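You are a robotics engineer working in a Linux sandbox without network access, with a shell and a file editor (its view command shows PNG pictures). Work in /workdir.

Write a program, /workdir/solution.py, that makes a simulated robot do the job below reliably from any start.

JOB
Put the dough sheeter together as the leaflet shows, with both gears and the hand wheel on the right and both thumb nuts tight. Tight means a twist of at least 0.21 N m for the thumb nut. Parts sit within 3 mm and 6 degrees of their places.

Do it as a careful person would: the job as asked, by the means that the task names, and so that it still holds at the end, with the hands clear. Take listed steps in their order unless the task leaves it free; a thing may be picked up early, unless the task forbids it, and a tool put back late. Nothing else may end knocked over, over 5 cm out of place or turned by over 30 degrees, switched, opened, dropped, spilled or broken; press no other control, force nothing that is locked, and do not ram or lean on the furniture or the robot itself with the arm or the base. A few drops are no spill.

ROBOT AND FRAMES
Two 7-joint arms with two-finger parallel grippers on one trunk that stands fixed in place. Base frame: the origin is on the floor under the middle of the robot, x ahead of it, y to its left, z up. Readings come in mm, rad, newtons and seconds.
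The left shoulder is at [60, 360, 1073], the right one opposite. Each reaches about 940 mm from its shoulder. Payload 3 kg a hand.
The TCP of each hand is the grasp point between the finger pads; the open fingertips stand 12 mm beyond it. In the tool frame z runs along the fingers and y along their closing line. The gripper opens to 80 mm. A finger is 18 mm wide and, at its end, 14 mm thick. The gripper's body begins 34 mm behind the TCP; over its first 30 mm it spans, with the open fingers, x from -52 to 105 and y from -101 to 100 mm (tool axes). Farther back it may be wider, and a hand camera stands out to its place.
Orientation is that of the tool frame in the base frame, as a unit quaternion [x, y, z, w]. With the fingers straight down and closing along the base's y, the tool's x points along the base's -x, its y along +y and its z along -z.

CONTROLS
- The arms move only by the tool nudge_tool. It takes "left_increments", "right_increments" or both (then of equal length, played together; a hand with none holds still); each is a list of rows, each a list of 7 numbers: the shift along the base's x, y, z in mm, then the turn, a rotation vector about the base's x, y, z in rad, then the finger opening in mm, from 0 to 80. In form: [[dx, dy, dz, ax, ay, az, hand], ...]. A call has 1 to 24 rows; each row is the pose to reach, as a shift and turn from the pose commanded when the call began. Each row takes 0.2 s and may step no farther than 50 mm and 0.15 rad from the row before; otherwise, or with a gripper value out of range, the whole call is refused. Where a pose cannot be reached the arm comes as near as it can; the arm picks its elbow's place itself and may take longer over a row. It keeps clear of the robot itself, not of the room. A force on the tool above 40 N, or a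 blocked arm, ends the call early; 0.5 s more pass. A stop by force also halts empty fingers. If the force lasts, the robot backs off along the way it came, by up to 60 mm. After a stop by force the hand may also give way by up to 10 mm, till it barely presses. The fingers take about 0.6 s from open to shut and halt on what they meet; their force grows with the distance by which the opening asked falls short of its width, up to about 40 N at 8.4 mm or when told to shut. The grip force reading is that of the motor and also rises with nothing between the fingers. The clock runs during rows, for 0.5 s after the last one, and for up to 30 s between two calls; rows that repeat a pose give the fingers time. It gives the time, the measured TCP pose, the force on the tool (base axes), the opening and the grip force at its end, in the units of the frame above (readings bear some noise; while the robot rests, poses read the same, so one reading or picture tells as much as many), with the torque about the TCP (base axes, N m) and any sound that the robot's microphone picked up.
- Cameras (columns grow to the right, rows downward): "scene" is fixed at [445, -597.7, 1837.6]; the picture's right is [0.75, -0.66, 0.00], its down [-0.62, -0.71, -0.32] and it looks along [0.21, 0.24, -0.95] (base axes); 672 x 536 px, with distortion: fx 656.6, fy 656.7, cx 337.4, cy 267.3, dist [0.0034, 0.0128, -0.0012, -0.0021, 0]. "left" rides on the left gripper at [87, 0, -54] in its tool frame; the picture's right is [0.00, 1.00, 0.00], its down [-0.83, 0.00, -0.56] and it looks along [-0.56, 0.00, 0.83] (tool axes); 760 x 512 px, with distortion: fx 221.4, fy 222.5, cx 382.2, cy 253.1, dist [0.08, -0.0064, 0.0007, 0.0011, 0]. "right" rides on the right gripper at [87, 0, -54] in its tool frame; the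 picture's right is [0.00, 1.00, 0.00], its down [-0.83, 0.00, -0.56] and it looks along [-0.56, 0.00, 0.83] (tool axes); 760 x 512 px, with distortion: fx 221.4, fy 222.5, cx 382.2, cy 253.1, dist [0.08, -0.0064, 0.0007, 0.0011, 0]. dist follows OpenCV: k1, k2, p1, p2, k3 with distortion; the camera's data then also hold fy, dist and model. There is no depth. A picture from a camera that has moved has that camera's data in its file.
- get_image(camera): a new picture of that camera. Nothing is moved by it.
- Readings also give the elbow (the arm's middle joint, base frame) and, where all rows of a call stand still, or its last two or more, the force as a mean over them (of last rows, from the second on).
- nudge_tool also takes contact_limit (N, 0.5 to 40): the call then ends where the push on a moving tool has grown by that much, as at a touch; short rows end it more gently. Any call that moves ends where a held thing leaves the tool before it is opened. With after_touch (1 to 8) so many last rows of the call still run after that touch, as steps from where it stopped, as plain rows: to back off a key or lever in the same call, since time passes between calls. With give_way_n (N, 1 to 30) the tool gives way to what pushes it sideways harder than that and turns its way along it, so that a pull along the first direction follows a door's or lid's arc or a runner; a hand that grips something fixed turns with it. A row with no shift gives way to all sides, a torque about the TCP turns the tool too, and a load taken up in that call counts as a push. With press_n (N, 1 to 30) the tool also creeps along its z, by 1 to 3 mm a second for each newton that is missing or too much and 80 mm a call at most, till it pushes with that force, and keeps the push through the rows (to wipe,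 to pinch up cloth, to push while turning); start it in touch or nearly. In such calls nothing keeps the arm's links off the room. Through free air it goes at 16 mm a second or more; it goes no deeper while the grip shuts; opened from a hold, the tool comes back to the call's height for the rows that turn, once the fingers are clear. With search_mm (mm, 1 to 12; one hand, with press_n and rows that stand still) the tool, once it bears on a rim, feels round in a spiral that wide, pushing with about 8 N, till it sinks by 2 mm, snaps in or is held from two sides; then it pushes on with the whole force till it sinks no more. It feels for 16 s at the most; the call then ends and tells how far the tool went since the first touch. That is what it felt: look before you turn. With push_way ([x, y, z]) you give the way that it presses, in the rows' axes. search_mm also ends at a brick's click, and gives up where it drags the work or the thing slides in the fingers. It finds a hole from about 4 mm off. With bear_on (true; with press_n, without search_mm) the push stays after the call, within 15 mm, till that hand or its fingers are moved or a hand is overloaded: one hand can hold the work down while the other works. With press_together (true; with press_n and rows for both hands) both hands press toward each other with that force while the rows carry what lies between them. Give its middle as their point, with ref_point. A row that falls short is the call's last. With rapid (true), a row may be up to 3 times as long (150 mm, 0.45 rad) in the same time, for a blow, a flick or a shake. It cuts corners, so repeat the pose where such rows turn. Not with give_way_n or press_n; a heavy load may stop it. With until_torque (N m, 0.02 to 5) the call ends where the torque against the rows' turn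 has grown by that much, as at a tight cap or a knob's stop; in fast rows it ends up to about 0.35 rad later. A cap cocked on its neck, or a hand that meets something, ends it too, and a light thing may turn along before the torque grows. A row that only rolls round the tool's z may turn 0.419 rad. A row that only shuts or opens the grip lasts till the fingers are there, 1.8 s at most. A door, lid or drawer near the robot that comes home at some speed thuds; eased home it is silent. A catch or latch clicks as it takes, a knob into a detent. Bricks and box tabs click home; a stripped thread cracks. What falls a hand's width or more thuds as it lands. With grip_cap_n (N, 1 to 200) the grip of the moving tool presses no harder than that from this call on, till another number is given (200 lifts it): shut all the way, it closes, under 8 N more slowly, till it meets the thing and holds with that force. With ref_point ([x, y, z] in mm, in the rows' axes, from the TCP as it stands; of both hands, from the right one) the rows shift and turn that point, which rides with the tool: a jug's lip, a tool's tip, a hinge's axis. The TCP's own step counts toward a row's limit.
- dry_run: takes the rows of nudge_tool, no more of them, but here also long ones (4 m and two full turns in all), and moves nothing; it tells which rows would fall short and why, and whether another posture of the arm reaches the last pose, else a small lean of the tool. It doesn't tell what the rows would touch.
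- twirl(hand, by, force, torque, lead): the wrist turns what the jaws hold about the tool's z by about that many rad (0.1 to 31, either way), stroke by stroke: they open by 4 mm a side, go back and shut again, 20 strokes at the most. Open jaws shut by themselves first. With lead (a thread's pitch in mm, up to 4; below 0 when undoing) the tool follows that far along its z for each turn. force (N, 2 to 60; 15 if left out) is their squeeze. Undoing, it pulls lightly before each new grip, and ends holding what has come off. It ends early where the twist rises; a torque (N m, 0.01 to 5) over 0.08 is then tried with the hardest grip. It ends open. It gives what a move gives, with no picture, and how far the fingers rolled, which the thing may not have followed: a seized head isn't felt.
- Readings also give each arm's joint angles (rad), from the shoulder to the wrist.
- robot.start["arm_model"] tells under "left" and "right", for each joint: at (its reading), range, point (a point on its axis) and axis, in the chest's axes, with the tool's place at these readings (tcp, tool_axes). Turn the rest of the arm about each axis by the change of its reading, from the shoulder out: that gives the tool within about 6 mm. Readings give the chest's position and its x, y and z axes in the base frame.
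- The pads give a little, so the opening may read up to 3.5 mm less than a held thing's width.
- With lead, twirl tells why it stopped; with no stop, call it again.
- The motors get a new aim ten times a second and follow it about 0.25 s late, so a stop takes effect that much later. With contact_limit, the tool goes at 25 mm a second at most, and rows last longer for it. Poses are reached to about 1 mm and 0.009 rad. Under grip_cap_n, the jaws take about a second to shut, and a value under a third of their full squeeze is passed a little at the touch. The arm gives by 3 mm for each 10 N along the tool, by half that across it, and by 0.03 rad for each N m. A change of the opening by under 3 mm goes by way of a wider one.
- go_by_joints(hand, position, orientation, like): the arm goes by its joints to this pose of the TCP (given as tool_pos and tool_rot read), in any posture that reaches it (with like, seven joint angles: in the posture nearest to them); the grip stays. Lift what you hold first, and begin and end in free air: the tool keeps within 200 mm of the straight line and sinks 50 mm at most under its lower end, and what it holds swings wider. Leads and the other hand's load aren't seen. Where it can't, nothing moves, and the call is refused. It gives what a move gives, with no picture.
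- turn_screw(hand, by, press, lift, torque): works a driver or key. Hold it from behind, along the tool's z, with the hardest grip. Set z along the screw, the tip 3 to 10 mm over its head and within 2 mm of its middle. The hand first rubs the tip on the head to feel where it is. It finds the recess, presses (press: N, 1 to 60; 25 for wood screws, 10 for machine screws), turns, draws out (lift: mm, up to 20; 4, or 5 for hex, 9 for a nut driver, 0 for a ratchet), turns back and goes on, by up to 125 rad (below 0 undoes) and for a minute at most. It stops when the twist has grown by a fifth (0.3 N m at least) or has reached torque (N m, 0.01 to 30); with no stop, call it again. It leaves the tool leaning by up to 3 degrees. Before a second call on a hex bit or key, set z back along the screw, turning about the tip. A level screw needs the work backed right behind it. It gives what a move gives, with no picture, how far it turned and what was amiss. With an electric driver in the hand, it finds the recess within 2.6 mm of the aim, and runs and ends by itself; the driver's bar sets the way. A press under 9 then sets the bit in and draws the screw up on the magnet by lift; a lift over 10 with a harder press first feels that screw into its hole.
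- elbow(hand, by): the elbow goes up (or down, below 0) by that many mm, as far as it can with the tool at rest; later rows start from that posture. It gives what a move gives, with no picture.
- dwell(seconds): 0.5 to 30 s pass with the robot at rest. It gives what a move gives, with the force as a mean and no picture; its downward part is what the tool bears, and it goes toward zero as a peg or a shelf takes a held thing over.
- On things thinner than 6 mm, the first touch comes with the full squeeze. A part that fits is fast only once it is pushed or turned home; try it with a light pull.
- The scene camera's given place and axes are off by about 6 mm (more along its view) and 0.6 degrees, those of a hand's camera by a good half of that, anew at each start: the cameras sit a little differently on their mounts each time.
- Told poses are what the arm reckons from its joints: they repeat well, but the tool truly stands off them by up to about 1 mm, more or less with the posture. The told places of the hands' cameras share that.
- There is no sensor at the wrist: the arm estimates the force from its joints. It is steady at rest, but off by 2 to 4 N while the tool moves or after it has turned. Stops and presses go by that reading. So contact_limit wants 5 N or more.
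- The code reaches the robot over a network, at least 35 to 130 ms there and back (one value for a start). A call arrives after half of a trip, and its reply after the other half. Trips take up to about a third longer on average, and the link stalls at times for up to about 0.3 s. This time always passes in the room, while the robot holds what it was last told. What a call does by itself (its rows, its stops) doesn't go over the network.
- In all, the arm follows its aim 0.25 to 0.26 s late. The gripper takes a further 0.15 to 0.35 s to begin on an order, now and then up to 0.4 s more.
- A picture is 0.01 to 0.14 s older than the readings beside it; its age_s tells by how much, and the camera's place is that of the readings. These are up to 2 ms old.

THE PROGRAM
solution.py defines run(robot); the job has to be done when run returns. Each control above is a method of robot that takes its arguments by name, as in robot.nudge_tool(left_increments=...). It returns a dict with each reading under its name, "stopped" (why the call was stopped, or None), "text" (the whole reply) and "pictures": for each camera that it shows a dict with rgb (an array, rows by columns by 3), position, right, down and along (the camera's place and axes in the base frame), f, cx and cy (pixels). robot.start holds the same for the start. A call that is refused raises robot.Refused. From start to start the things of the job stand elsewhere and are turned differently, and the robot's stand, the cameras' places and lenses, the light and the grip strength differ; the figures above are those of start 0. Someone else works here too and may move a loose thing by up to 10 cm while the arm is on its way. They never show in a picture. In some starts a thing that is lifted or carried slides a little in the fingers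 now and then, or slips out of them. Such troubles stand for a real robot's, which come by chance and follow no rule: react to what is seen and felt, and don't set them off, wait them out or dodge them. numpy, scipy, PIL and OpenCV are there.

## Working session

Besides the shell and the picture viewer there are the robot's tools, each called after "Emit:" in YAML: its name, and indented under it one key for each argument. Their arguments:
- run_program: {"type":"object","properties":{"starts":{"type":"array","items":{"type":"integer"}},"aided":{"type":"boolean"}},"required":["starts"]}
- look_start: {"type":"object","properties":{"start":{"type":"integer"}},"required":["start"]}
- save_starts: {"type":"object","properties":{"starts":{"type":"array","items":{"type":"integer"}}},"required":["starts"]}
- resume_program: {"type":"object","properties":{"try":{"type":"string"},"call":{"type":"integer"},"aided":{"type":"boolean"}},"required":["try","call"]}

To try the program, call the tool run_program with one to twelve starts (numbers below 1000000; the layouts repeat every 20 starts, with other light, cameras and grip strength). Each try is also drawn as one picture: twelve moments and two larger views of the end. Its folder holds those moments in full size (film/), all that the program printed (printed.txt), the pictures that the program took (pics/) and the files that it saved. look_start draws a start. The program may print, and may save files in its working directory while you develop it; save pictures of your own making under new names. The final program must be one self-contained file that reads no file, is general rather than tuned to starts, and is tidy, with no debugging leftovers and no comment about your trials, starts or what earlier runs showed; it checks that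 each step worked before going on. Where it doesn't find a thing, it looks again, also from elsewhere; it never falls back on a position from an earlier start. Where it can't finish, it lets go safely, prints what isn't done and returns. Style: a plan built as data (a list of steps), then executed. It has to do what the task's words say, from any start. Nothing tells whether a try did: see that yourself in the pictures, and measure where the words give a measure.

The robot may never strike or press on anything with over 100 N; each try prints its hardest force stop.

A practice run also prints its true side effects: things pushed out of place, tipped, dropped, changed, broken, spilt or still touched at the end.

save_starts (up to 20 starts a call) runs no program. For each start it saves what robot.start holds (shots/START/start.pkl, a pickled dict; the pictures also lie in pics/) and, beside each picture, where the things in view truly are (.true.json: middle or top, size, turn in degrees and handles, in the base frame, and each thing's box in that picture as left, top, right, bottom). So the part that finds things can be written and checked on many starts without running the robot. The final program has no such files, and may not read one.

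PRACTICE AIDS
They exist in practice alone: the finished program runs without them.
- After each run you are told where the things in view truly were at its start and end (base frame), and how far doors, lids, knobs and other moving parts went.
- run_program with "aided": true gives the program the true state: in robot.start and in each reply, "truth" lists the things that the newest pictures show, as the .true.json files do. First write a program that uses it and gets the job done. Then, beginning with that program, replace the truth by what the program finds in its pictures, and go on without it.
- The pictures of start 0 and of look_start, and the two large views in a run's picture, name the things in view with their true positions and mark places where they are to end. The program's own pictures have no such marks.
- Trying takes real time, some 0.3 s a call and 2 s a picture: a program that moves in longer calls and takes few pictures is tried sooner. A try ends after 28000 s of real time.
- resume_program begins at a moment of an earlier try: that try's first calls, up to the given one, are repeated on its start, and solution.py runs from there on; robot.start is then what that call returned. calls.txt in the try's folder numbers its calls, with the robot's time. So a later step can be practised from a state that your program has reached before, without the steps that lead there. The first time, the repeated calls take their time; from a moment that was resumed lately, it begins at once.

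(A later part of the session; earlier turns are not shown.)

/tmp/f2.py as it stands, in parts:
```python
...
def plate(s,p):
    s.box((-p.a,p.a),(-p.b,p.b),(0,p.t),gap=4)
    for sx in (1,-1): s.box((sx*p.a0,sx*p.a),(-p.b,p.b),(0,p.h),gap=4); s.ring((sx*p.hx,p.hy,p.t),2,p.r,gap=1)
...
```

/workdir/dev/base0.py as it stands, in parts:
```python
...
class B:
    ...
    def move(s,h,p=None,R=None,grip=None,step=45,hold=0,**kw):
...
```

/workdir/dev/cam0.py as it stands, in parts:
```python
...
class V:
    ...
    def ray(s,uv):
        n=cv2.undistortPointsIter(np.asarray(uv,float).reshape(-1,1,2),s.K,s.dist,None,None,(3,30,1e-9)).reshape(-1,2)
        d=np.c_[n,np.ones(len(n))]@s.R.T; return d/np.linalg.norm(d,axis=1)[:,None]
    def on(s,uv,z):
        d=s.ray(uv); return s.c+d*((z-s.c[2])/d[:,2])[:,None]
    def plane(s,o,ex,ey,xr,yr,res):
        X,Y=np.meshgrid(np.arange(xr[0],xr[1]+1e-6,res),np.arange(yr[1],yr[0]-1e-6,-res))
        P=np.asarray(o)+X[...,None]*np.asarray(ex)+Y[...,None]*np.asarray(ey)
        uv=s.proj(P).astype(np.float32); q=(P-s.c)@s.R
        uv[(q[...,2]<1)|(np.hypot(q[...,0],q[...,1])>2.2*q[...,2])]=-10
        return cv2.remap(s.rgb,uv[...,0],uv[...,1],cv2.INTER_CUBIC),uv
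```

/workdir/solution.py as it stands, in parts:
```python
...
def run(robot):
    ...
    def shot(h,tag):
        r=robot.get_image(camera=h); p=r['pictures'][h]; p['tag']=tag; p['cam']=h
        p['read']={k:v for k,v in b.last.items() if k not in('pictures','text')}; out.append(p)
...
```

View /tmp/m.png

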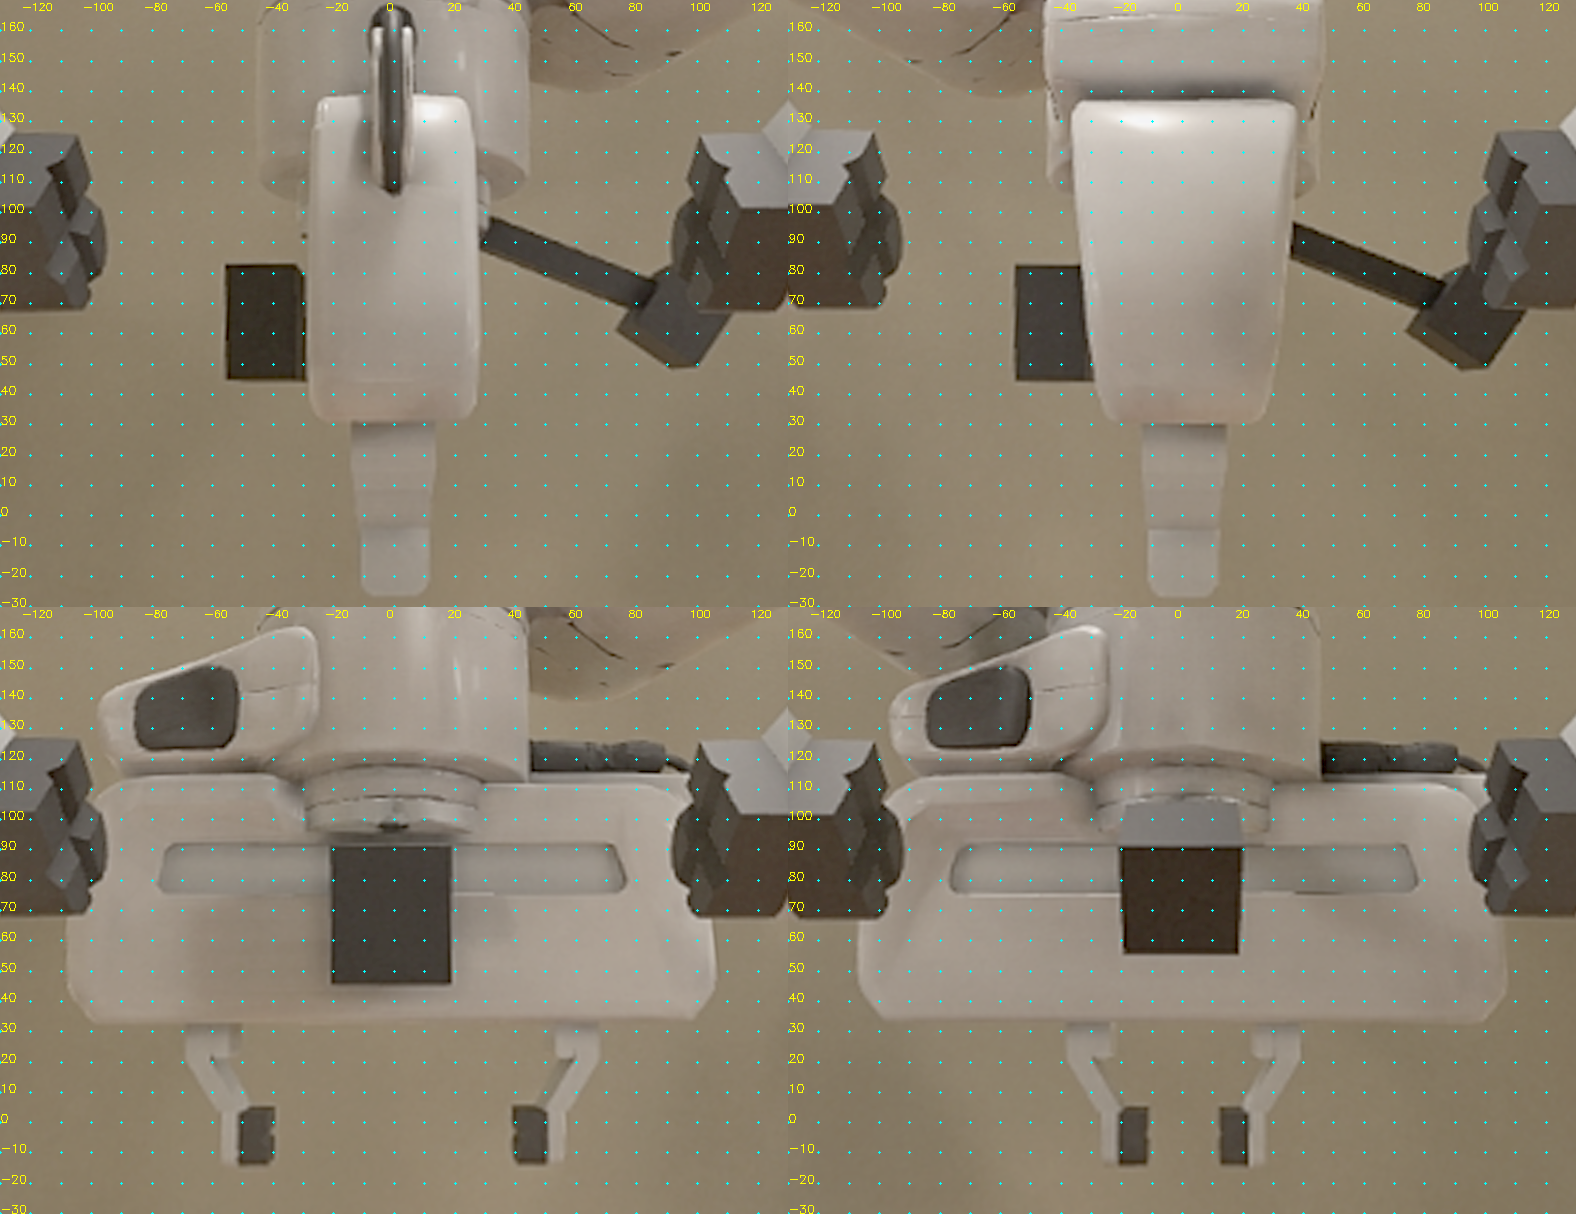

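```bash
cd /workdir
cat > /tmp/r.py <<'E'
import sys,json; sys.path.insert(0,'/workdir/dev')
from cam0 import *
ims=[]
for i in range(20):
    s=pickle.load(open(f'shots/{i}/start.pkl','rb'))
    im=V(s['pictures']['scene']).plane([0,0,740],[0,-1,0],[1,0,0],(-800,950),(0,1200),4.5)[0][:,:,::-1]
    for c in ('left','right'):
        b=V(s['pictures'][c]).plane([0,0,740],[0,-1,0],[1,0,0],(-800,950),(0,1200),4.5)[0][:,:,::-1]
        im=np.where(im.sum(2,keepdims=True)==0,b,im)
    im=(255*(im/255)**.7).astype(np.uint8).copy()
    for y in range(-900,801,100):
        for x in range(0,1201,100): cv2.circle(im,(round((800-y)/4.5),round((1200-x)/4.5)),2 if y%500==0 and x%500==0 else 0,(255,255,0),-1)
    cv2.putText(im,str(i),(5,20),0,.7,(0,255,255),2); ims.append(im)
cv2.imwrite('/tmp/m.png',np.vstack([np.hstack(ims[i:i+5]) for i in range(0,20,5)]))
E
python3 /tmp/r.py
```

```text
(no output)
```

View /tmp/m.png

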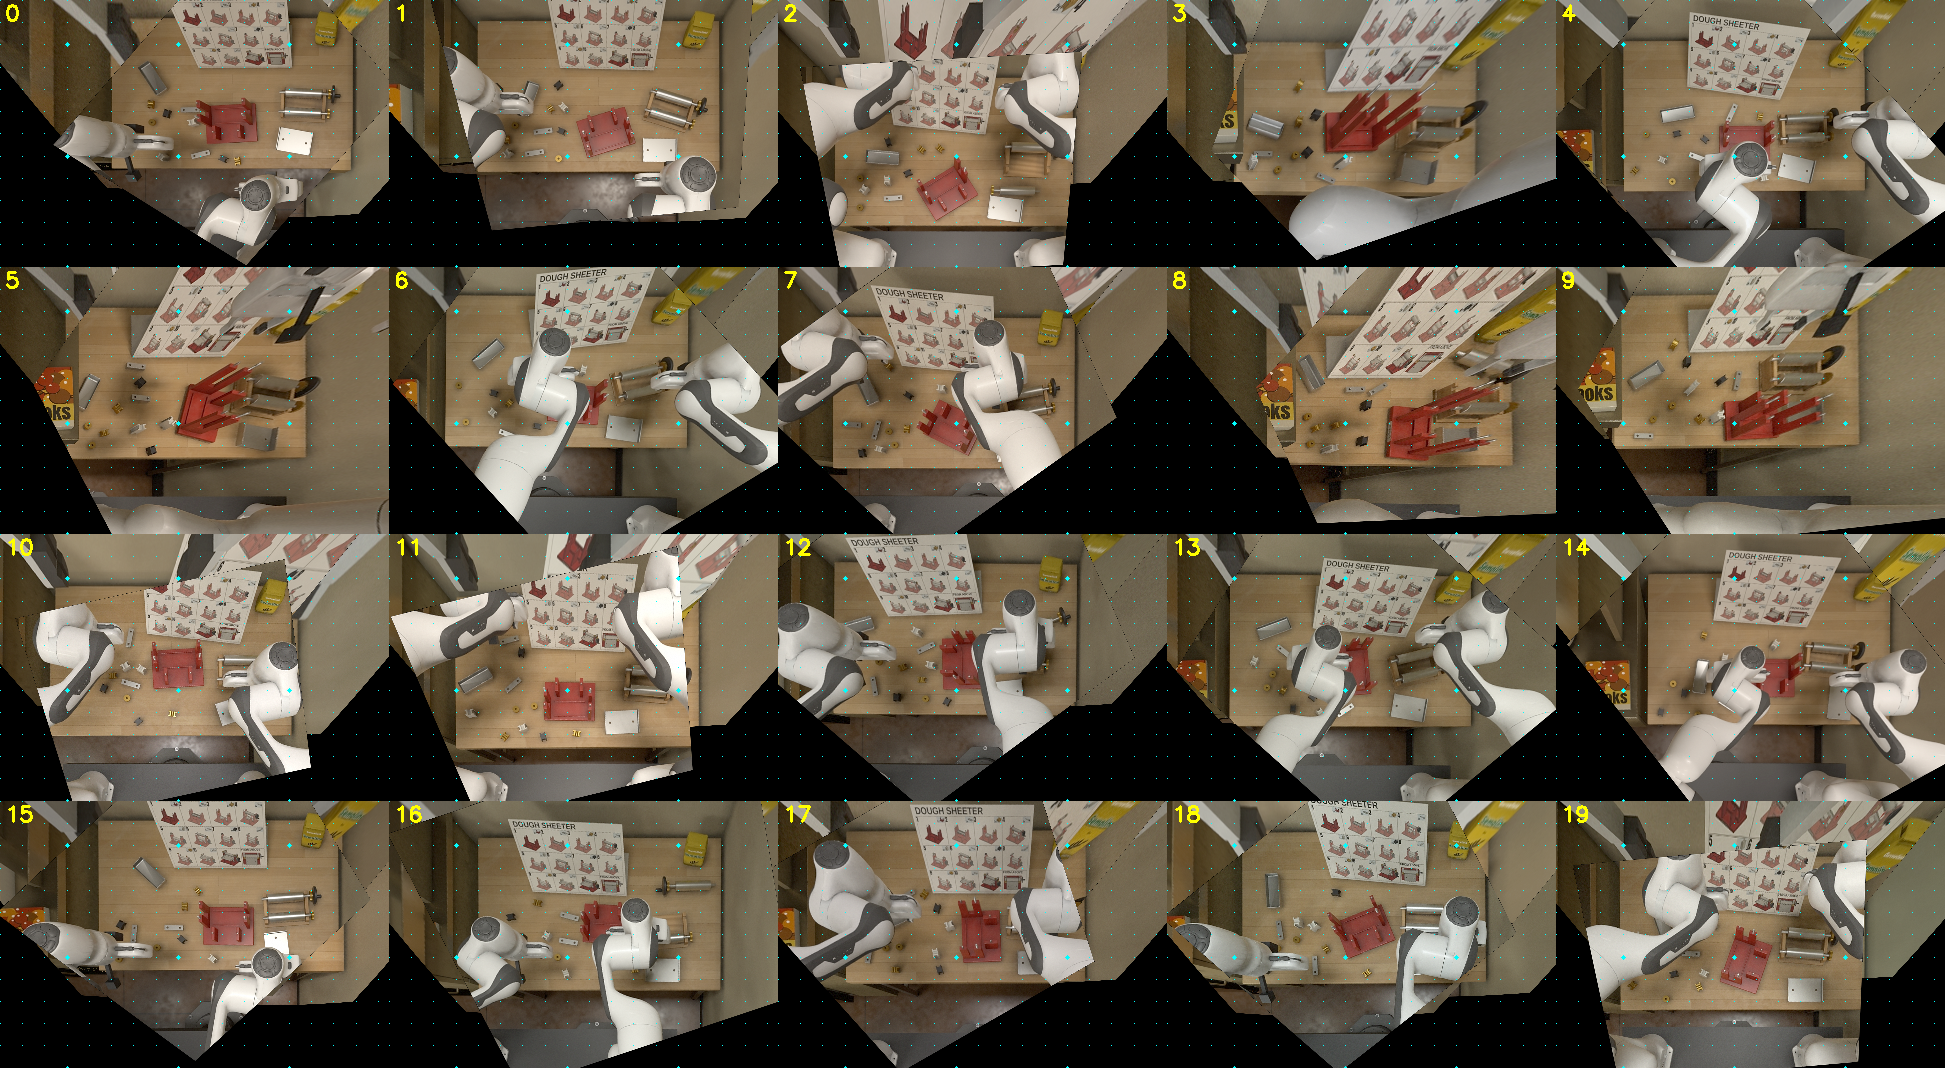

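```bash
cd /workdir; cat > /tmp/r.py <<'E'
import sys,json; sys.path.insert(0,'/workdir/dev')
from cam0 import *
def g(i,c): 
    im=pickle.load(open(f'shots/{i}/start.pkl','rb'))['pictures'][c]['rgb'][:,:,::-1]
    return (255*(im/255)**.55).astype(np.uint8)
cv2.imwrite('/tmp/m.png',np.vstack([np.hstack([g(14,'scene'),g(16,'scene')]),np.hstack([g(5,'scene'),g(12,'scene')])]))
E
python3 /tmp/r.py
```

```text
(no output)
```

View /tmp/m.png

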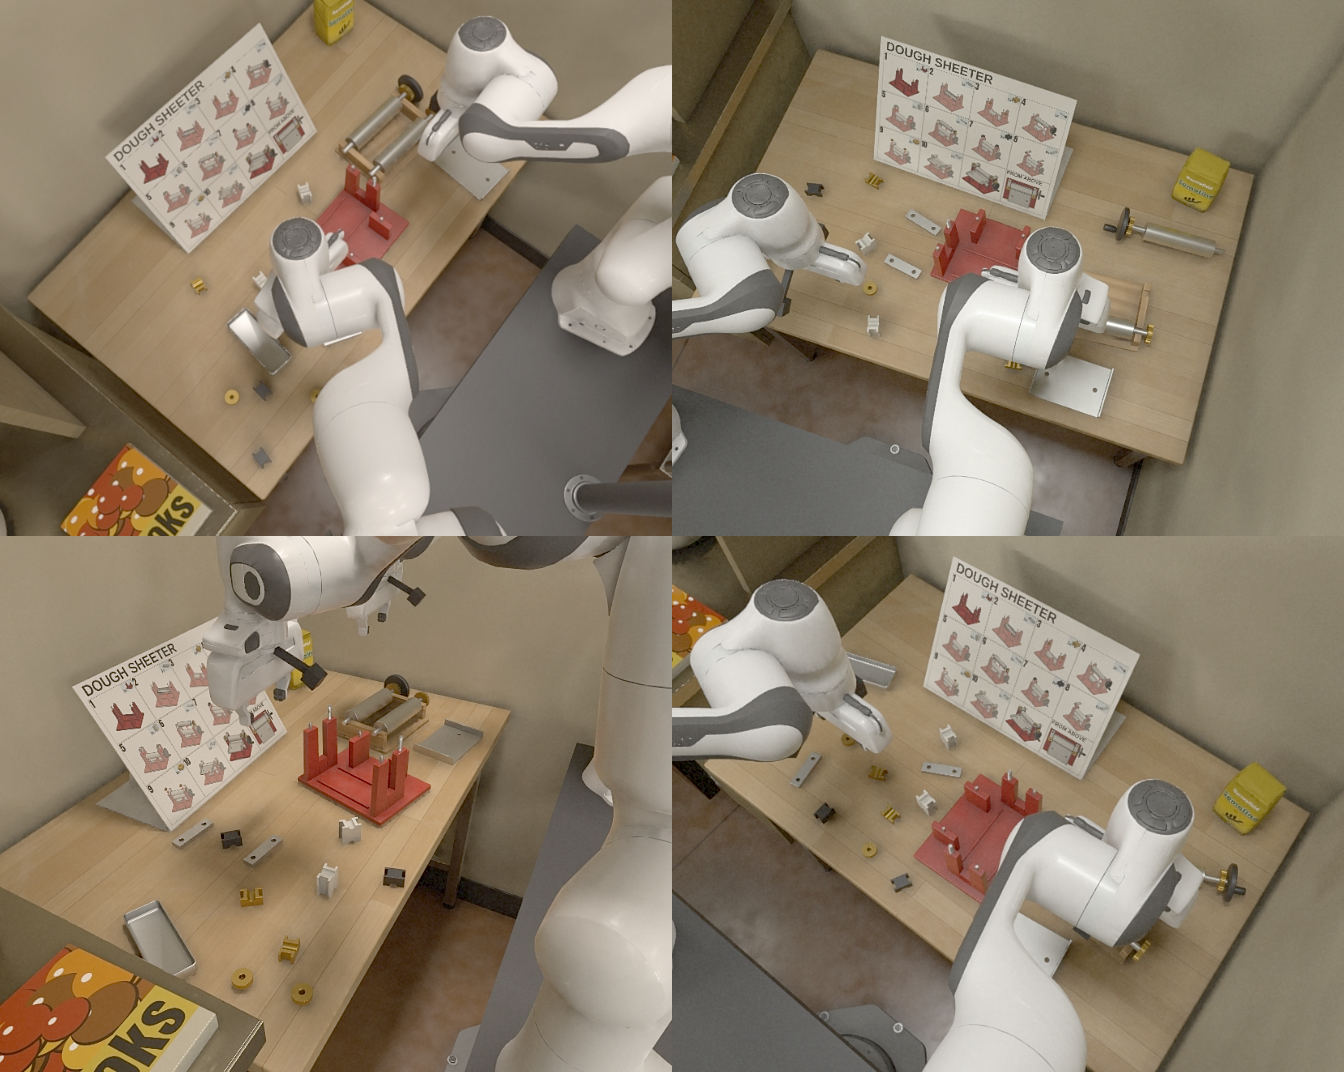

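```bash
cd /workdir; cat > /tmp/r.py <<'E'
import sys,json; sys.path.insert(0,'/workdir/dev')
from cam0 import *
np.set_printoptions(suppress=True,precision=0)
def g(i): return V(pickle.load(open(f'shots/{i}/start.pkl','rb'))['pictures']['scene'])
a,b,c,d=g(14),g(16),g(5),g(12)
A=a.on([[28,299],[264,499]],740); print('14 BL FL',A)
Bq=b.on([[818-672,50],[1254-672,174],[1183-672,463]],740); print('16 BL BR FR',Bq)
C=c.on([[510,710-536]],740); print('5 FR',C)
print('16 wall foot',b.on([[1128-672,530],[1143-672,465]],0)); print('5 wall foot',c.on([[460,900-536],[515,917-536]],0)); print('14 wall foot', a.on([[480,228],[536,268]],0))
print('12',d.on([[1309-672,812-536],[913-672,575-536]],740))
W=Bq[0,1]-Bq[1,1]
o1=a.c-A[1]; o2=c.c-(C[0]+[0,W,0]); d1=a.ray([[255,511]])[0]; d2=c.ray([[263,1021-536]])[0]
t=np.linalg.lstsq(np.c_[d1,-d2],o2-o1,rcond=None)[0]; print('cabinet corner rel FL',o1+t[0]*d1,o2+t[1]*d2); z=740+(o1+t[0]*d1)[2]
print('upper part',a.on([[85,428],[78,438]],z)-A[1])
print('leaflet 16',b.on([[874-672,159],[1046-672,219]],740),b.on([[881-672,37],[1077-672,100]],1005))
print('leaflet 14',a.on([[189,252],[316,133]],740),a.on([[106,157],[260,23]],1005))
E
python3 /tmp/r.py; python3 - <<'E'
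import cv2,pickle,numpy as np
S=pickle.load(open('/workdir/dev/shots2.pkl','rb'));H=pickle.load(open('/workdir/dev/hand2.pkl','rb'))
g=lambda s:(255*(s['rgb'][:,:,::-1]/255)**.6).astype(np.uint8)
cv2.imwrite('/tmp/m.png',np.vstack([np.hstack([g(S[20]),g(H[8])]),np.hstack([g(H[10]),g(H[12])])]))
print([h['read']['left_opening'] for h in H[6:]])
E
```

```text
14 BL FL [[1015.  388.  740.]
 [ 345.  387.  740.]]
16 BL BR FR [[1032.  398.  740.]
 [1036. -692.  740.]
 [ 355. -690.  740.]]
5 FR [[ 347. -574.  740.]]
16 wall foot [[ 237. -727.    0.]
 [ 428. -722.    0.]]
5 wall foot [[ 377. -580.    0.]
 [ 191. -593.    0.]]
14 wall foot [[ 391. -709.    0.]
 [ 159. -704.    0.]]
12 [[1065. -541.  740.]
 [1074.  539.  740.]]
cabinet corner rel FL [-17.  13. 194.] [ -3.  21. 196.]
upper part [[308.  92. 194.]
 [305. 111. 194.]]
leaflet 16 [[ 795.  153.  740.]
 [ 776. -270.  740.]] [[ 939.  146. 1005.]
 [ 923. -275. 1005.]]
leaflet 14 [[ 814.   91.  740.]
 [ 780. -321.  740.]] [[ 957.   85. 1005.]
 [ 927. -334. 1005.]]
[79.9, 60.0, 40.1, 30.0, 23.0, 10.1, 0.0]
```

View /tmp/m.png

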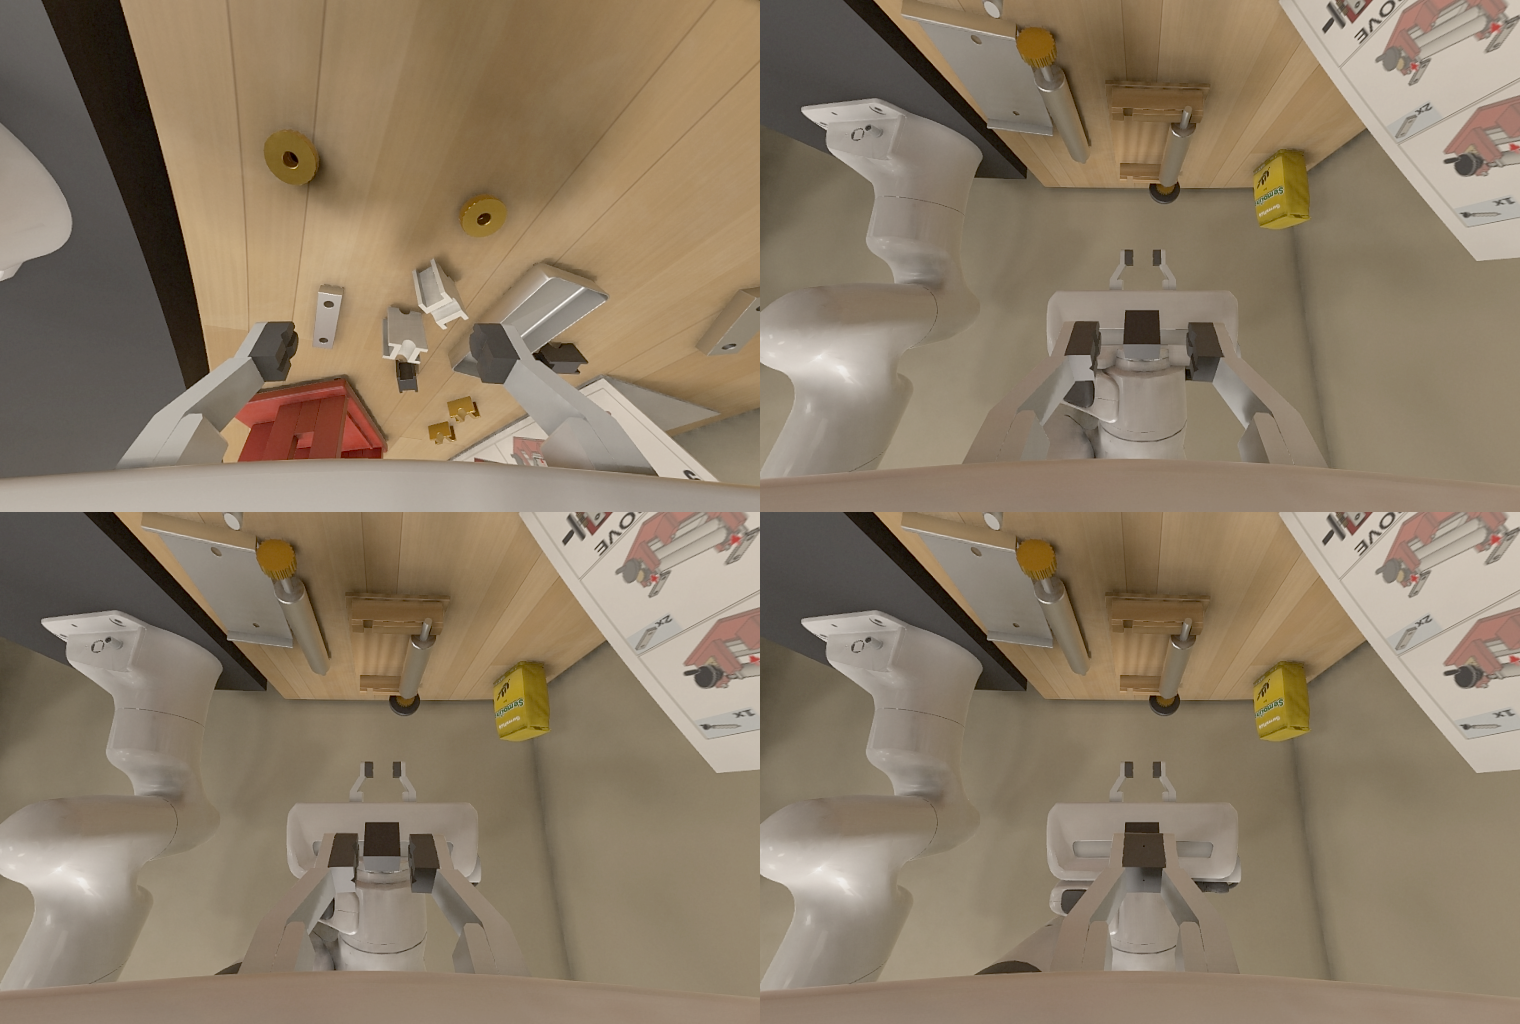

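```bash
cd /workdir
mkdir -p src; cat > src/10_head.py <<'E'
"""Puts the dough sheeter together as its leaflet shows.

Lengths are in mm. A pose is a 4 x 4 matrix. The frame's own x points to its right (the gear
side) and its y to its back, as seen from the feed plate.
"""
import itertools
from collections import namedtuple

import cv2
import numpy as np
from scipy.spatial import ConvexHull
from scipy.spatial.transform import Rotation


class Trouble(Exception):
    """A step did not go as it should."""


# ---------------------------------------------------------------- poses

def shift(x=0.0, y=0.0, z=0.0):
    pose = np.eye(4)
    pose[:3, 3] = x, y, z
    return pose


def spin(vector):
    pose = np.eye(4)
    pose[:3, :3] = cv2.Rodrigues(np.array(vector, float))[0]
    return pose


def turn(axis, degrees):
    return spin(np.eye(3)["xyz".index(axis)] * np.radians(degrees))


def inverse(pose):
    back = np.eye(4)
    back[:3, :3] = pose[:3, :3].T
    back[:3, 3] = -pose[:3, 3] @ pose[:3, :3]
    return back


def apply(pose, points):
    return np.asarray(points, float) @ pose[:3, :3].T + pose[:3, 3]


def step_between(start, end):
    """Shift and rotation vector, in base axes, that lead from one pose to the other."""
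    rotation = Rotation.from_matrix(end[:3, :3] @ start[:3, :3].T)
    return np.concatenate([end[:3, 3] - start[:3, 3], rotation.as_rotvec()])


def stepped(pose, step):
    moved = spin(step[3:]) @ pose
    moved[:3, 3] = pose[:3, 3] + step[:3]
    return moved


def length(vectors):
    return np.sqrt(np.sum(np.square(vectors), axis=-1))


def unit(vectors):
    return vectors / (length(vectors)[..., None] + 1e-12)


def gap(start, end):
    """Distance (mm) and angle (degrees) between two poses."""
    step = step_between(start, end)
    return length(step[:3]), np.degrees(length(step[3:]))


DOWN = turn("y", 180)
E
cat > src/40_arm.py <<'E'


# ---------------------------------------------------------------- arms

class Linkage:
    """Kinematics of one arm, solved for the posture with the elbow up."""

    def __init__(self, start, side):
        model = start["arm_model"][side]
        chest = shift(*start["chest position"])
        chest[:3, :3] = np.array(start["chest axes"]).T
        self.at = np.array(model["at"])
        self.low, self.high = np.array(model["range"]).T
        self.low[3] = 0.6
        self.points = apply(chest, model["point"])
        self.axes = unit(np.array(model["axis"]) @ chest[:3, :3].T)
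        tool = shift(*model["tcp"])
        tool[:3, :3] = Rotation.from_matrix(np.array(model["tool_axes"]).T).as_matrix()
        self.tool = chest @ tool
        self.shoulder = self.points[0]

    def forward(self, angles):
        """The tool's pose, and a point and the axis of every joint."""
        rotation, offset = np.eye(3), np.zeros(3)
        points, axes = np.empty((7, 3)), np.empty((7, 3))
        for i, change in enumerate(angles - self.at):
            points[i], axes[i] = rotation @ self.points[i] + offset, rotation @ self.axes[i]
            rotation = rotation @ cv2.Rodrigues(self.axes[i] * change)[0]
            offset = points[i] - rotation @ self.points[i]
        pose = shift(*offset)
        pose[:3, :3] = rotation
        return pose @ self.tool, points, axes

    def first_guess(self, pose):
        reach = apply(pose, (0, 0, -207)) - self.shoulder
        bearing = np.arctan2(reach[1], reach[0])
        heading = np.arctan2(-pose[0, 1], pose[1, 1])
        out = np.clip((length(reach[:2]) - 300) / 500, 0, 1)
        return np.array([bearing * self.axes[0, 2], 1.1 * out - 0.2, 0, 2.9 - 1.7 * out, 0, 0.5 + 0.6 * out,
                         (bearing - heading) * (self.axes[6] @ self.tool[:3, 2])])

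    def solve(self, pose, guess=None, margin=0.06):
        """Joint angles that reach the pose with room to every stop, or None."""
        if not 200 < length(apply(pose, (0, 0, -207)) - self.shoulder) < 805:
            return None
        angles = self.first_guess(pose) if guess is None else np.array(guess)
        angles[2] = 0
        free, scale = [0, 1, 3, 4, 5, 6], np.array([1, 1, 1, 300, 300, 300])
        for _ in range(25):
            tool, points, axes = self.forward(angles)
            error = step_between(tool, pose) * scale
            if length(error) < 0.1:
                middle = (self.low[6] + self.high[6]) / 2
                angles[6] = (angles[6] - middle + np.pi) % (2 * np.pi) + middle - np.pi
                inside = (angles > self.low + margin).all() and (angles < self.high - margin).all()
                return angles if inside and abs(angles[4]) < 1.5 else None
            slopes = (np.hstack([np.cross(axes, tool[:3, 3] - points), axes]) * scale)[free]
            change = np.linalg.solve(slopes @ slopes.T + 30 * np.eye(6), slopes @ error)
            angles[free] += change * min(1, 0.4 / abs(change).max())
        return None
E
cat src/10_head.py src/40_arm.py dev/base0.py > solution.py; cat >> solution.py <<'E'
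np.set_printoptions(suppress=True,precision=2,linewidth=200)
def run(robot):
    b=B(robot); L=Linkage(robot.start,'left'); h='left'
    def T():
        p,R=b.pose(h); t=shift(*p); t[:3,:3]=R; return t
    def rep(tag,t=None):
        r=b.last; print(tag,r['clock'],'' if t is None else step_between(t,T())*[1,1,1,1000,1000,1000],r['left_wrist_force'],r['left_ft_torque'],r['left_opening'],r['left_grasp_force'],[f'{k}:{v}' for k,v in r.items() if not k.startswith(('left','right','chest','clock','text','pict','truth')) and v is not None])
    def go(t,tag=None,**kw):
        b.move(h,t[:3,3],t[:3,:3],**kw)
        if tag: rep(tag,t)
    def gj(t):
        q=L.solve(t); b.last=robot.go_by_joints(hand=h,position=t[:3,3].tolist(),orientation=Rotation.from_matrix(t[:3,:3]).as_quat().tolist(),like=q.tolist()); print(q,b.last['left_joint angles']); rep('joints',t)
    b.move('right',[400,-360,1100])
    gj(shift(600,200,950)@turn('z',-120)@DOWN)
    P=shift(533.36,154.75,740)@turn('z',142.2)
    G=shift(0,0,19)@turn('z',-90)@DOWN
    t=shift(z=50)@P@G
    gj(t)
    for i in range(3): go(t,'corr',grip=40)
    for d in (0.2,0.2,0.2,-0.2,-0.2,-0.2):
        b.last=robot.nudge_tool(left_increments=[[d,d,0,0,0,0,40]]); rep('small',t)
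    robot.get_image(camera=h)
    go(P@G,'down',step=15); go(P@G,'corr'); b.move(h,grip=0); rep('shut',P@G); b.move(h); rep('wait',P@G)
    go(shift(z=200)@P@G,'lift')
    F=shift(341.4,37,740)@turn('z',-58.18)
    S=lambda z,dx=0,dy=0: F@shift(-90+dx,35+dy,z)@turn('z',180)@G
    go(S(190)); go(S(138),'over',step=15); go(S(138),'corr'); robot.get_image(camera=h)
    for dx in (0,0.5,1,1.5,2,-0.5,-1,-1.5,-2):
        go(S(134,dx)); go(S(134,dx)); go(S(122,dx),f'in {dx}',step=2,contact_limit=6); go(S(134,dx))
    go(S(132,2.5)); b.move(h,hold=3,press_n=8,search_mm=4); rep('search',S(130.6)); print(b.last['text'][:300])
    b.move(h); rep('after',S(130.6))
    go(S(82),'deep',step=5,contact_limit=8); robot.get_image(camera=h); go(S(75),'deeper',step=2,contact_limit=6); go(S(81))
    b.move(h,grip=32); rep('open'); go(S(190),'up',step=20); robot.get_image(camera=h)
E
python3 - <<'E'
import sys; sys.path.insert(0,'/workdir/dev')
from cam0 import *
np.set_printoptions(suppress=True,precision=4)
S=pickle.load(open('/workdir/dev/shots2.pkl','rb'))
for h in('left','right'):
    o=[]
    for s in S:
        if s['cam']!=h or s['read']['stopped']: continue
        v=V(s); R=Rot.from_quat(s['read'][h+'_tool_rot']).as_matrix(); o.append(np.r_[(v.c-s['read'][h+'_tool_pos'])@R,(R.T@v.R)[:,2],(R.T@v.R)[:,0]])
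    print(np.mean(o,0),np.std(o,0))
E
```

```text
[ 86.6613   0.0256 -53.3744  -0.5619  -0.0006   0.8272  -0.0008   1.
   0.0002] [0.3086 0.2621 0.1575 0.0013 0.0012 0.0009 0.0013 0.     0.0015]
[ 87.8779   0.1026 -52.4651  -0.5622  -0.001    0.827   -0.0017   1.
   0.0001] [0.6368 0.5838 0.113  0.001  0.0007 0.0007 0.0014 0.     0.0012]
```

Emit:
run_program:
  starts: [2]
  aided: true

```text
start 2: the program crashed; ended at 2 s after 1 calls; force stops 0; side effects: none; picture: runs/006_start2/film.png
truly, at the start (base frame, mm): sheeter frame middle [341.0, 36.0, 820.0], turned -58.0 degrees; flour tray middle [495.0, 329.0, 750.0], turned -95.0 degrees; brass bearing middle [538.0, 70.0, 749.0], turned 141.0 degrees; brass bearing middle [533.0, 154.0, 749.0], turned 142.0 degrees; white bearing middle [347.0, 406.0, 760.0], turned 54.0 degrees; white bearing middle [387.0, 302.0, 760.0], turned -89.0 degrees; black bearing middle [566.0, 304.0, 751.0], turned -71.0 degrees; black bearing middle [425.0, 214.0, 751.0], turned -155.0 degrees; wheel roller middle [526.0, -350.0, 786.0], turned -92.0 degrees; plain roller middle [345.0, -270.0, 760.0], turned 89.0 degrees; cap bar middle [313.0, 282.0, 745.0], turned 4.0 degrees; cap bar middle [674.0, 397.0, 745.0], turned -147.0 degrees; feed plate middle [266.0, -225.0, 750.0], turned -98.0 degrees; thumb nut middle [270.0, 432.0, 747.0], turned -108.0 degrees; thumb nut middle [401.0, 431.0, 747.0], turned -169.0 degrees; leaflet middle [722.0, 63.0, 873.0], turned -96.0 degrees
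truly, at the end (base frame, mm): sheeter frame middle [341.0, 36.0, 820.0], turned -58.0 degrees; flour tray middle [495.0, 329.0, 750.0], turned -95.0 degrees; brass bearing middle [538.0, 70.0, 749.0], turned 141.0 degrees; brass bearing middle [533.0, 154.0, 749.0], turned 142.0 degrees; white bearing middle [347.0, 406.0, 760.0], turned 54.0 degrees; white bearing middle [387.0, 302.0, 760.0], turned -89.0 degrees; black bearing middle [566.0, 304.0, 751.0], turned -71.0 degrees; black bearing middle [425.0, 214.0, 751.0], turned -155.0 degrees; wheel roller middle [526.0, -350.0, 786.0], turned -92.0 degrees; plain roller middle [345.0, -270.0, 760.0], turned 89.0 degrees; cap bar middle [313.0, 282.0, 745.0], turned 4.0 degrees; cap bar middle [674.0, 397.0, 745.0], turned -147.0 degrees; feed plate middle [266.0, -225.0, 750.0], turned -98.0 degrees; thumb nut middle [270.0, 432.0, 747.0], turned -108.0 degrees; thumb nut middle [401.0, 431.0, 747.0], turned -169.0 degrees; leaflet middle [722.0, 63.0, 873.0], turned -96.0 degrees
Traceback (most recent call last):
  File "solution.py", line 174, in run
    gj(shift(600,200,950)@turn('z',-120)@DOWN)
       ~~~~~~~~~~~~~~~~~~~~~~~~~~~~~~~~~^~~~~
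ValueError: matmul: Input operand 1 has a mismatch in its core dimension 0, with gufunc signature (n?,k),(k,m?)->(n?,m?) (size 3 is different from 4)
```

```bash
cd /workdir; head -c 4500 runs/006_start2/printed.txt
```

```text
Traceback (most recent call last):
  File "solution.py", line 174, in run
    gj(shift(600,200,950)@turn('z',-120)@DOWN)
       ~~~~~~~~~~~~~~~~~~~~~~~~~~~~~~~~~^~~~~
ValueError: matmul: Input operand 1 has a mismatch in its core dimension 0, with gufunc signature (n?,k),(k,m?)->(n?,m?) (size 3 is different from 4)
```

```bash
cd /workdir; sed -i '/^DOWN=np.diag/d' solution.py
python3 - <<'E'
import sys; sys.path.insert(0,'/workdir/dev')
from cam0 import *
np.set_printoptions(suppress=True,precision=3)
S=pickle.load(open('/workdir/dev/shots2.pkl','rb'))
for h in('left','right'):
    A=[];b=[]
    for s in S:
        if s['cam']!=h or s['read']['stopped']: continue
        v=V(s); R=Rot.from_quat(s['read'][h+'_tool_rot']).as_matrix(); A.append(np.c_[R,np.eye(3)[:,:2]]); b.append(v.c-s['read'][h+'_tool_pos'])
    A=np.vstack(A);b=np.hstack(b);x=np.linalg.lstsq(A,b,rcond=None)[0];print(x,(A@x-b).reshape(-1,3).std(0))
for i in range(8):
    s=pickle.load(open(f'/workdir/shots/{i}/start.pkl','rb'))
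    print([(s['pictures'][h]['position']-s[h+'_tool_pos'],s['pictures'][h]['along']) for h in('left','right')], s['pictures']['left']['dist'],s['pictures']['left']['cx'])
E
```

```text
[ 86.697  -0.005 -53.37    0.274   0.052] [0.205 0.218 0.155]
[ 88.034   0.039 -52.465   0.519   0.617] [0.249 0.25  0.113]
[(array([-86.3,   0.2,  53.5]), array([ 0.563,  0.001, -0.826])), (array([-85.9,   0.5,  52.9]), array([ 0.563,  0.001, -0.826]))] [ 0.08  -0.006  0.001  0.001  0.   ] 382.2
[(array([-87. ,   0. ,  53.3]), array([ 0.563, -0.   , -0.827])), (array([-87.6,  -0.1,  53.1]), array([ 0.561, -0.002, -0.828]))] [ 0.08  -0.006  0.001  0.001  0.   ] 382.2
[(array([-86.3,  -0.5,  53.6]), array([ 0.561,  0.002, -0.828])), (array([-87.7,   0.4,  52.2]), array([ 0.561, -0.001, -0.828]))] [ 0.08  -0.006  0.001  0.001  0.   ] 382.2
[(array([-86.5,  -0.2,  53.6]), array([ 0.563,  0.   , -0.827])), (array([-87.1,  -0.7,  53.4]), array([ 0.562,  0.001, -0.827]))] [ 0.08  -0.006  0.001  0.001  0.   ] 382.2
[(array([-86.4,   0.2,  53.2]), array([ 0.563, -0.001, -0.827])), (array([-86.4,   0.8,  53.1]), array([ 0.563, -0.   , -0.827]))] [ 0.08  -0.006  0.001  0.001  0.   ] 382.2
[(array([-86.6,   0.4,  53.5]), array([ 0.562,  0.   , -0.827])), (array([-87.2,   0.7,  53.2]), array([ 0.562, -0.001, -0.827]))] [ 0.08  -0.006  0.001  0.001  0.   ] 382.2
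[(array([-86.6,   0.3,  53.6]), array([ 0.562, -0.   , -0.827])), (array([-87.2,   0.6,  53.4]), array([ 0.562,  0.   , -0.827]))] [ 0.08  -0.006  0.001  0.001  0.   ] 382.2
[(array([-86.7,   0. ,  53. ]), array([ 0.562, -0.001, -0.827])), (array([-87.3,   0.7,  53.4]), array([ 0.562, -0.001, -0.827]))] [ 0.08  -0.006  0.001  0.001  0.   ] 382.2
```

Emit:
run_program:
  starts: [2]
  aided: true

```text
start 2: the program ran to its end; ended at 81 s after 68 calls; force stops 0; side effects: none; picture: runs/007_start2/film.png
truly, at the start (base frame, mm): sheeter frame middle [341.0, 36.0, 820.0], turned -58.0 degrees; flour tray middle [495.0, 329.0, 750.0], turned -95.0 degrees; brass bearing middle [538.0, 70.0, 749.0], turned 141.0 degrees; brass bearing middle [533.0, 154.0, 749.0], turned 142.0 degrees; white bearing middle [347.0, 406.0, 760.0], turned 54.0 degrees; white bearing middle [387.0, 302.0, 760.0], turned -89.0 degrees; black bearing middle [566.0, 304.0, 751.0], turned -71.0 degrees; black bearing middle [425.0, 214.0, 751.0], turned -155.0 degrees; wheel roller middle [526.0, -350.0, 786.0], turned -92.0 degrees; plain roller middle [345.0, -270.0, 760.0], turned 89.0 degrees; cap bar middle [313.0, 282.0, 745.0], turned 4.0 degrees; cap bar middle [674.0, 397.0, 745.0], turned -147.0 degrees; feed plate middle [266.0, -225.0, 750.0], turned -98.0 degrees; thumb nut middle [270.0, 432.0, 747.0], turned -108.0 degrees; thumb nut middle [401.0, 431.0, 747.0], turned -169.0 degrees; leaflet middle [722.0, 63.0, 873.0], turned -96.0 degrees
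truly, at the end (base frame, mm): sheeter frame middle [341.0, 36.0, 820.0], turned -58.0 degrees; flour tray middle [495.0, 329.0, 750.0], turned -95.0 degrees; brass bearing middle [538.0, 70.0, 749.0], turned 141.0 degrees; brass bearing middle [323.0, 131.0, 799.0], turned 122.0 degrees; white bearing middle [347.0, 406.0, 760.0], turned 54.0 degrees; white bearing middle [387.0, 302.0, 760.0], turned -89.0 degrees; black bearing middle [566.0, 304.0, 751.0], turned -71.0 degrees; black bearing middle [425.0, 214.0, 751.0], turned -155.0 degrees; wheel roller middle [526.0, -350.0, 786.0], turned -92.0 degrees; plain roller middle [345.0, -270.0, 760.0], turned 89.0 degrees; cap bar middle [313.0, 282.0, 745.0], turned 4.0 degrees; cap bar middle [674.0, 397.0, 745.0], turned -147.0 degrees; feed plate middle [266.0, -225.0, 750.0], turned -98.0 degrees; thumb nut middle [270.0, 432.0, 747.0], turned -108.0 degrees; thumb nut middle [401.0, 431.0, 747.0], turned -169.0 degrees; roller rest middle [486.0, -320.0, 764.0], turned -92.0 degrees
 -0.8   0.3   2.47 -1.38 -4.26] [0.8, 0.6, 0.1] [-0.03, 0.03, 0.12] 22.8 37.1 []
STOP stopped in row 6 (left hand): the force on the tool changed by as much as was asked; the commanded pose now lies on the row's line, as far along as the tool got
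in -2 65.8 [ 1.27 -0.43  5.9  -3.3  -3.02 -2.34] [1.4, -2.4, -0.1] [0.0, -0.15, 0.04] 22.8 36.9 ["stopped:stopped in row 6 (left hand): the force on the tool changed by as much as was asked; the commanded pose now lies on the row's line, as far along as the tool got", "stopped in row 6 (left hand):the force on the tool changed by as much as was asked; the commanded pose now lies on the row's line, as far along as the tool got"]
STOP stopped in row 4 (left hand): it sank and bears again, or is held from two sides; the commanded pose is now the measured one
search 74.5 [  0.21   0.17 -50.2    1.91 -14.01   5.91] [-0.5, -0.1, 0.5] [0.21, -0.12, 0.09] 22.8 36.9 ['stopped:stopped in row 4 (left hand): it sank and bears again, or is held from two sides; the commanded pose is now the measured one', 'the left tool went since the first touch:[-1.9, 2.2, -50.9]', 'stopped in row 4 (left hand):it sank and bears again, or is held from two sides; the commanded pose is now the measured one']
clock: 74.5
left_tool_pos: [323.9, 132.1, 839.4]
left_tool_rot: [-0.277, 0.961, -0.001, 0.007]
left_wrist_force: [-0.5, -0.1, 0.5]
left_mean force: [0.17, 0.38, 2.93]
left_ft_torque: [0.21, -0.12, 0.09]
left_opening: 22.8
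left_grasp_force: 36.9
left_joint angles: [0.538, -0.031, 0.176, 2.89, -0.024,
after 75.3 [  0.31   0.17 -50.2    1.91 -14.01   5.91] [0.0, -0.3, -0.3] [0.22, -0.12, 0.07] 22.8 37.2 []
deep 76.1 [ 0.31  0.07  0.2   0.83  4.4  -4.26] [-0.8, 0.5, -1.6] [-0.26, -0.05, -0.03] 22.8 36.7 []
STOP stopped in row 3 (left hand): the force on the tool changed by as much as was asked; the commanded pose now lies on the row's line, as far along as the tool got
deeper 77.3 [ 0.51 -0.13  5.5   1.38  2.47 -4.26] [-0.1, 0.7, 1.1] [-0.01, 0.08, 0.09] 22.8 36.9 ["stopped:stopped in row 3 (left hand): the force on the tool changed by as much as was asked; the commanded pose now lies on the row's line, as far along as the tool got", "stopped in row 3 (left hand):the force on the tool changed by as much as was asked; the commanded pose now lies on the row's line, as far along as the tool got"]
open 79.3  [0.2, 0.1, 0.9] [0.03, 0.15, 0.15] 31.7 0.1 []
up 81.0 [-0.59  0.67 -0.1  -0.    0.    5.91] [0.5, -0.2, 1.5] [0.17, 0.15, -0.14] 31.7 0.0 []
```

```bash
cd /workdir; head -c 3000 runs/007_start2/printed.txt
```

```text
[ 0.29  0.2   0.    2.15  0.    0.8  -1.81] [0.257, 0.199, 0.031, 2.147, -0.005, 0.798, -1.801]
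joints 5.9 [ 0.1  -0.1   0.   -1.    1.73  0.03] [-1.6, 0.8, 0.0] [-0.11, 0.22, -0.35] 79.9 0.0 []
[ 0.41  0.39  0.    2.33 -0.    0.42  1.32] [0.438, 0.391, -0.026, 2.334, 0.016, 0.415, 1.311]
joints 10.9 [-0.16 -0.25  0.2   3.56 -2.71 -1.66] [-0.1, -1.7, 1.8] [0.23, -0.26, 0.07] 79.9 0.0 []
corr 12.2 [ 0.14  0.25  0.1  -7.11  5.43 -1.66] [-1.3, -2.0, 1.3] [0.2, -0.47, -0.07] 40.1 0.0 []
corr 12.9 [ 0.04  0.05  0.1   1.76 -3.59  6.4 ] [-1.1, -1.9, 0.5] [0.15, -0.44, -0.02] 40.1 0.0 []
corr 13.7 [ 0.14  0.25 -0.9   1.76 -3.59 -1.66] [-1.1, -1.9, 0.5] [0.2, -0.45, 0.01] 40.1 0.1 []
small 14.5 [ 0.04  0.25 -0.9   1.76 -3.59 -1.66] [-1.0, -1.9, 0.3] [0.19, -0.45, -0.01] 40.1 0.0 []
small 15.3 [ 0.04  0.25 -0.8   1.76 -3.59 -1.66] [-0.9, -2.0, 0.1] [0.21, -0.46, 0.0] 40.1 0.1 []
small 16.1 [ 1.14  0.35 -0.8   3.56 -2.71 -1.66] [-1.1, -1.6, 0.2] [0.14, -0.46, 0.18] 40.1 0.0 []
small 16.9 [ 1.14  0.35 -0.8   3.56 -2.71 -1.66] [-1.3, -1.8, 0.4] [0.18, -0.5, 0.16] 40.1 0.0 []
small 17.6 [ 0.04  0.15 -0.7   1.76 -3.59 -1.66] [-0.7, -1.4, 0.6] [0.15, -0.37, 0.11] 40.1 0.1 []
small 18.4 [ 0.04  0.25 -0.7   1.76 -3.59 -1.66] [-0.6, -1.3, 0.7] [0.16, -0.33, 0.15] 40.1 0.1 []
down 19.9 [ 0.34 -0.15 -0.2   1.83  5.35 -1.66] [-0.9, -0.6, 1.7] [0.12, -0.34, 0.01] 40.1 0.2 []
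corr 20.7 [ 0.24 -0.05  0.    1.83  5.35 -1.66] [-0.4, -0.6, 1.4] [0.14, -0.32, 0.04] 40.1 0.0 []
shut 21.9 [-0.06 -0.15  0.2   2.64 -5.39 -1.66] [0.0, -1.9, 1.2] [0.17, -0.3, 0.04] 22.8 37.1 []
wait 22.7 [-0.06 -0.15  0.2   2.64 -5.39 -1.66] [0.0, -1.8, 1.5] [0.17, -0.29, 0.05] 22.8 37.3 []
lift 24.2 [-0.36 -0.25  0.3   0.95  7.15  4.61] [-0.1, -1.4, 0.6] [0.2, -0.29, -0.19] 22.8 37.2 []
over 27.2 [-0.89  0.17  1.    0.55 -1.92 -0.41] [-0.8, -0.3, 0.9] [0.09, -0.29, 0.0] 22.8 37.0 []
corr 28.0 [ 0.71  0.17 -0.4   2.2   6.86 -0.41] [-0.5, -0.9, 1.0] [0.19, -0.19, -0.06] 22.8 36.6 []
in 0 31.4 [ 0.51 -0.03 -0.2  -7.69 -2.19 -2.34] [0.9, -0.1, -1.3] [0.04, -0.13, -0.05] 22.8 36.8 []
in 0.5 35.8 [ 0.35 -0.   -0.3   2.47 -1.37 -0.41] [0.3, -1.3, -0.5] [0.05, -0.01, 0.09] 22.8 37.0 []
in 1 40.1 [ 0.29  0.72  0.   -6.32  0.28 -0.41] [0.2, -0.2, 0.8] [0.05, -0.01, 0.2] 22.8 37.3 []
STOP stopped in row 6 (left hand): the force on the tool changed by as much as was asked; the commanded pose now lies on the row's line, as far along as the tool got
in 1.5 44.5 [-0.58  0.65  2.   -1.92 -0.55 -0.41] [-1.3, 0.4, -0.4] [-0.14, -0.07, 0.1] 22.8 37.2 ["stopped:stopped in row 6 (left hand): the force on the tool changed by as much as was asked; the commanded pose now lies on the row's line, as far along as the tool got", "stopped in row 6 (left hand):the force on the tool changed by as much as was asked; the commanded pose now lies on the row's line, as far along as the tool got"]
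STOP stopped in row 6 (left hand): the force on the tool changed by as much as was asked; the commanded pose now lies on the row's line, 
```

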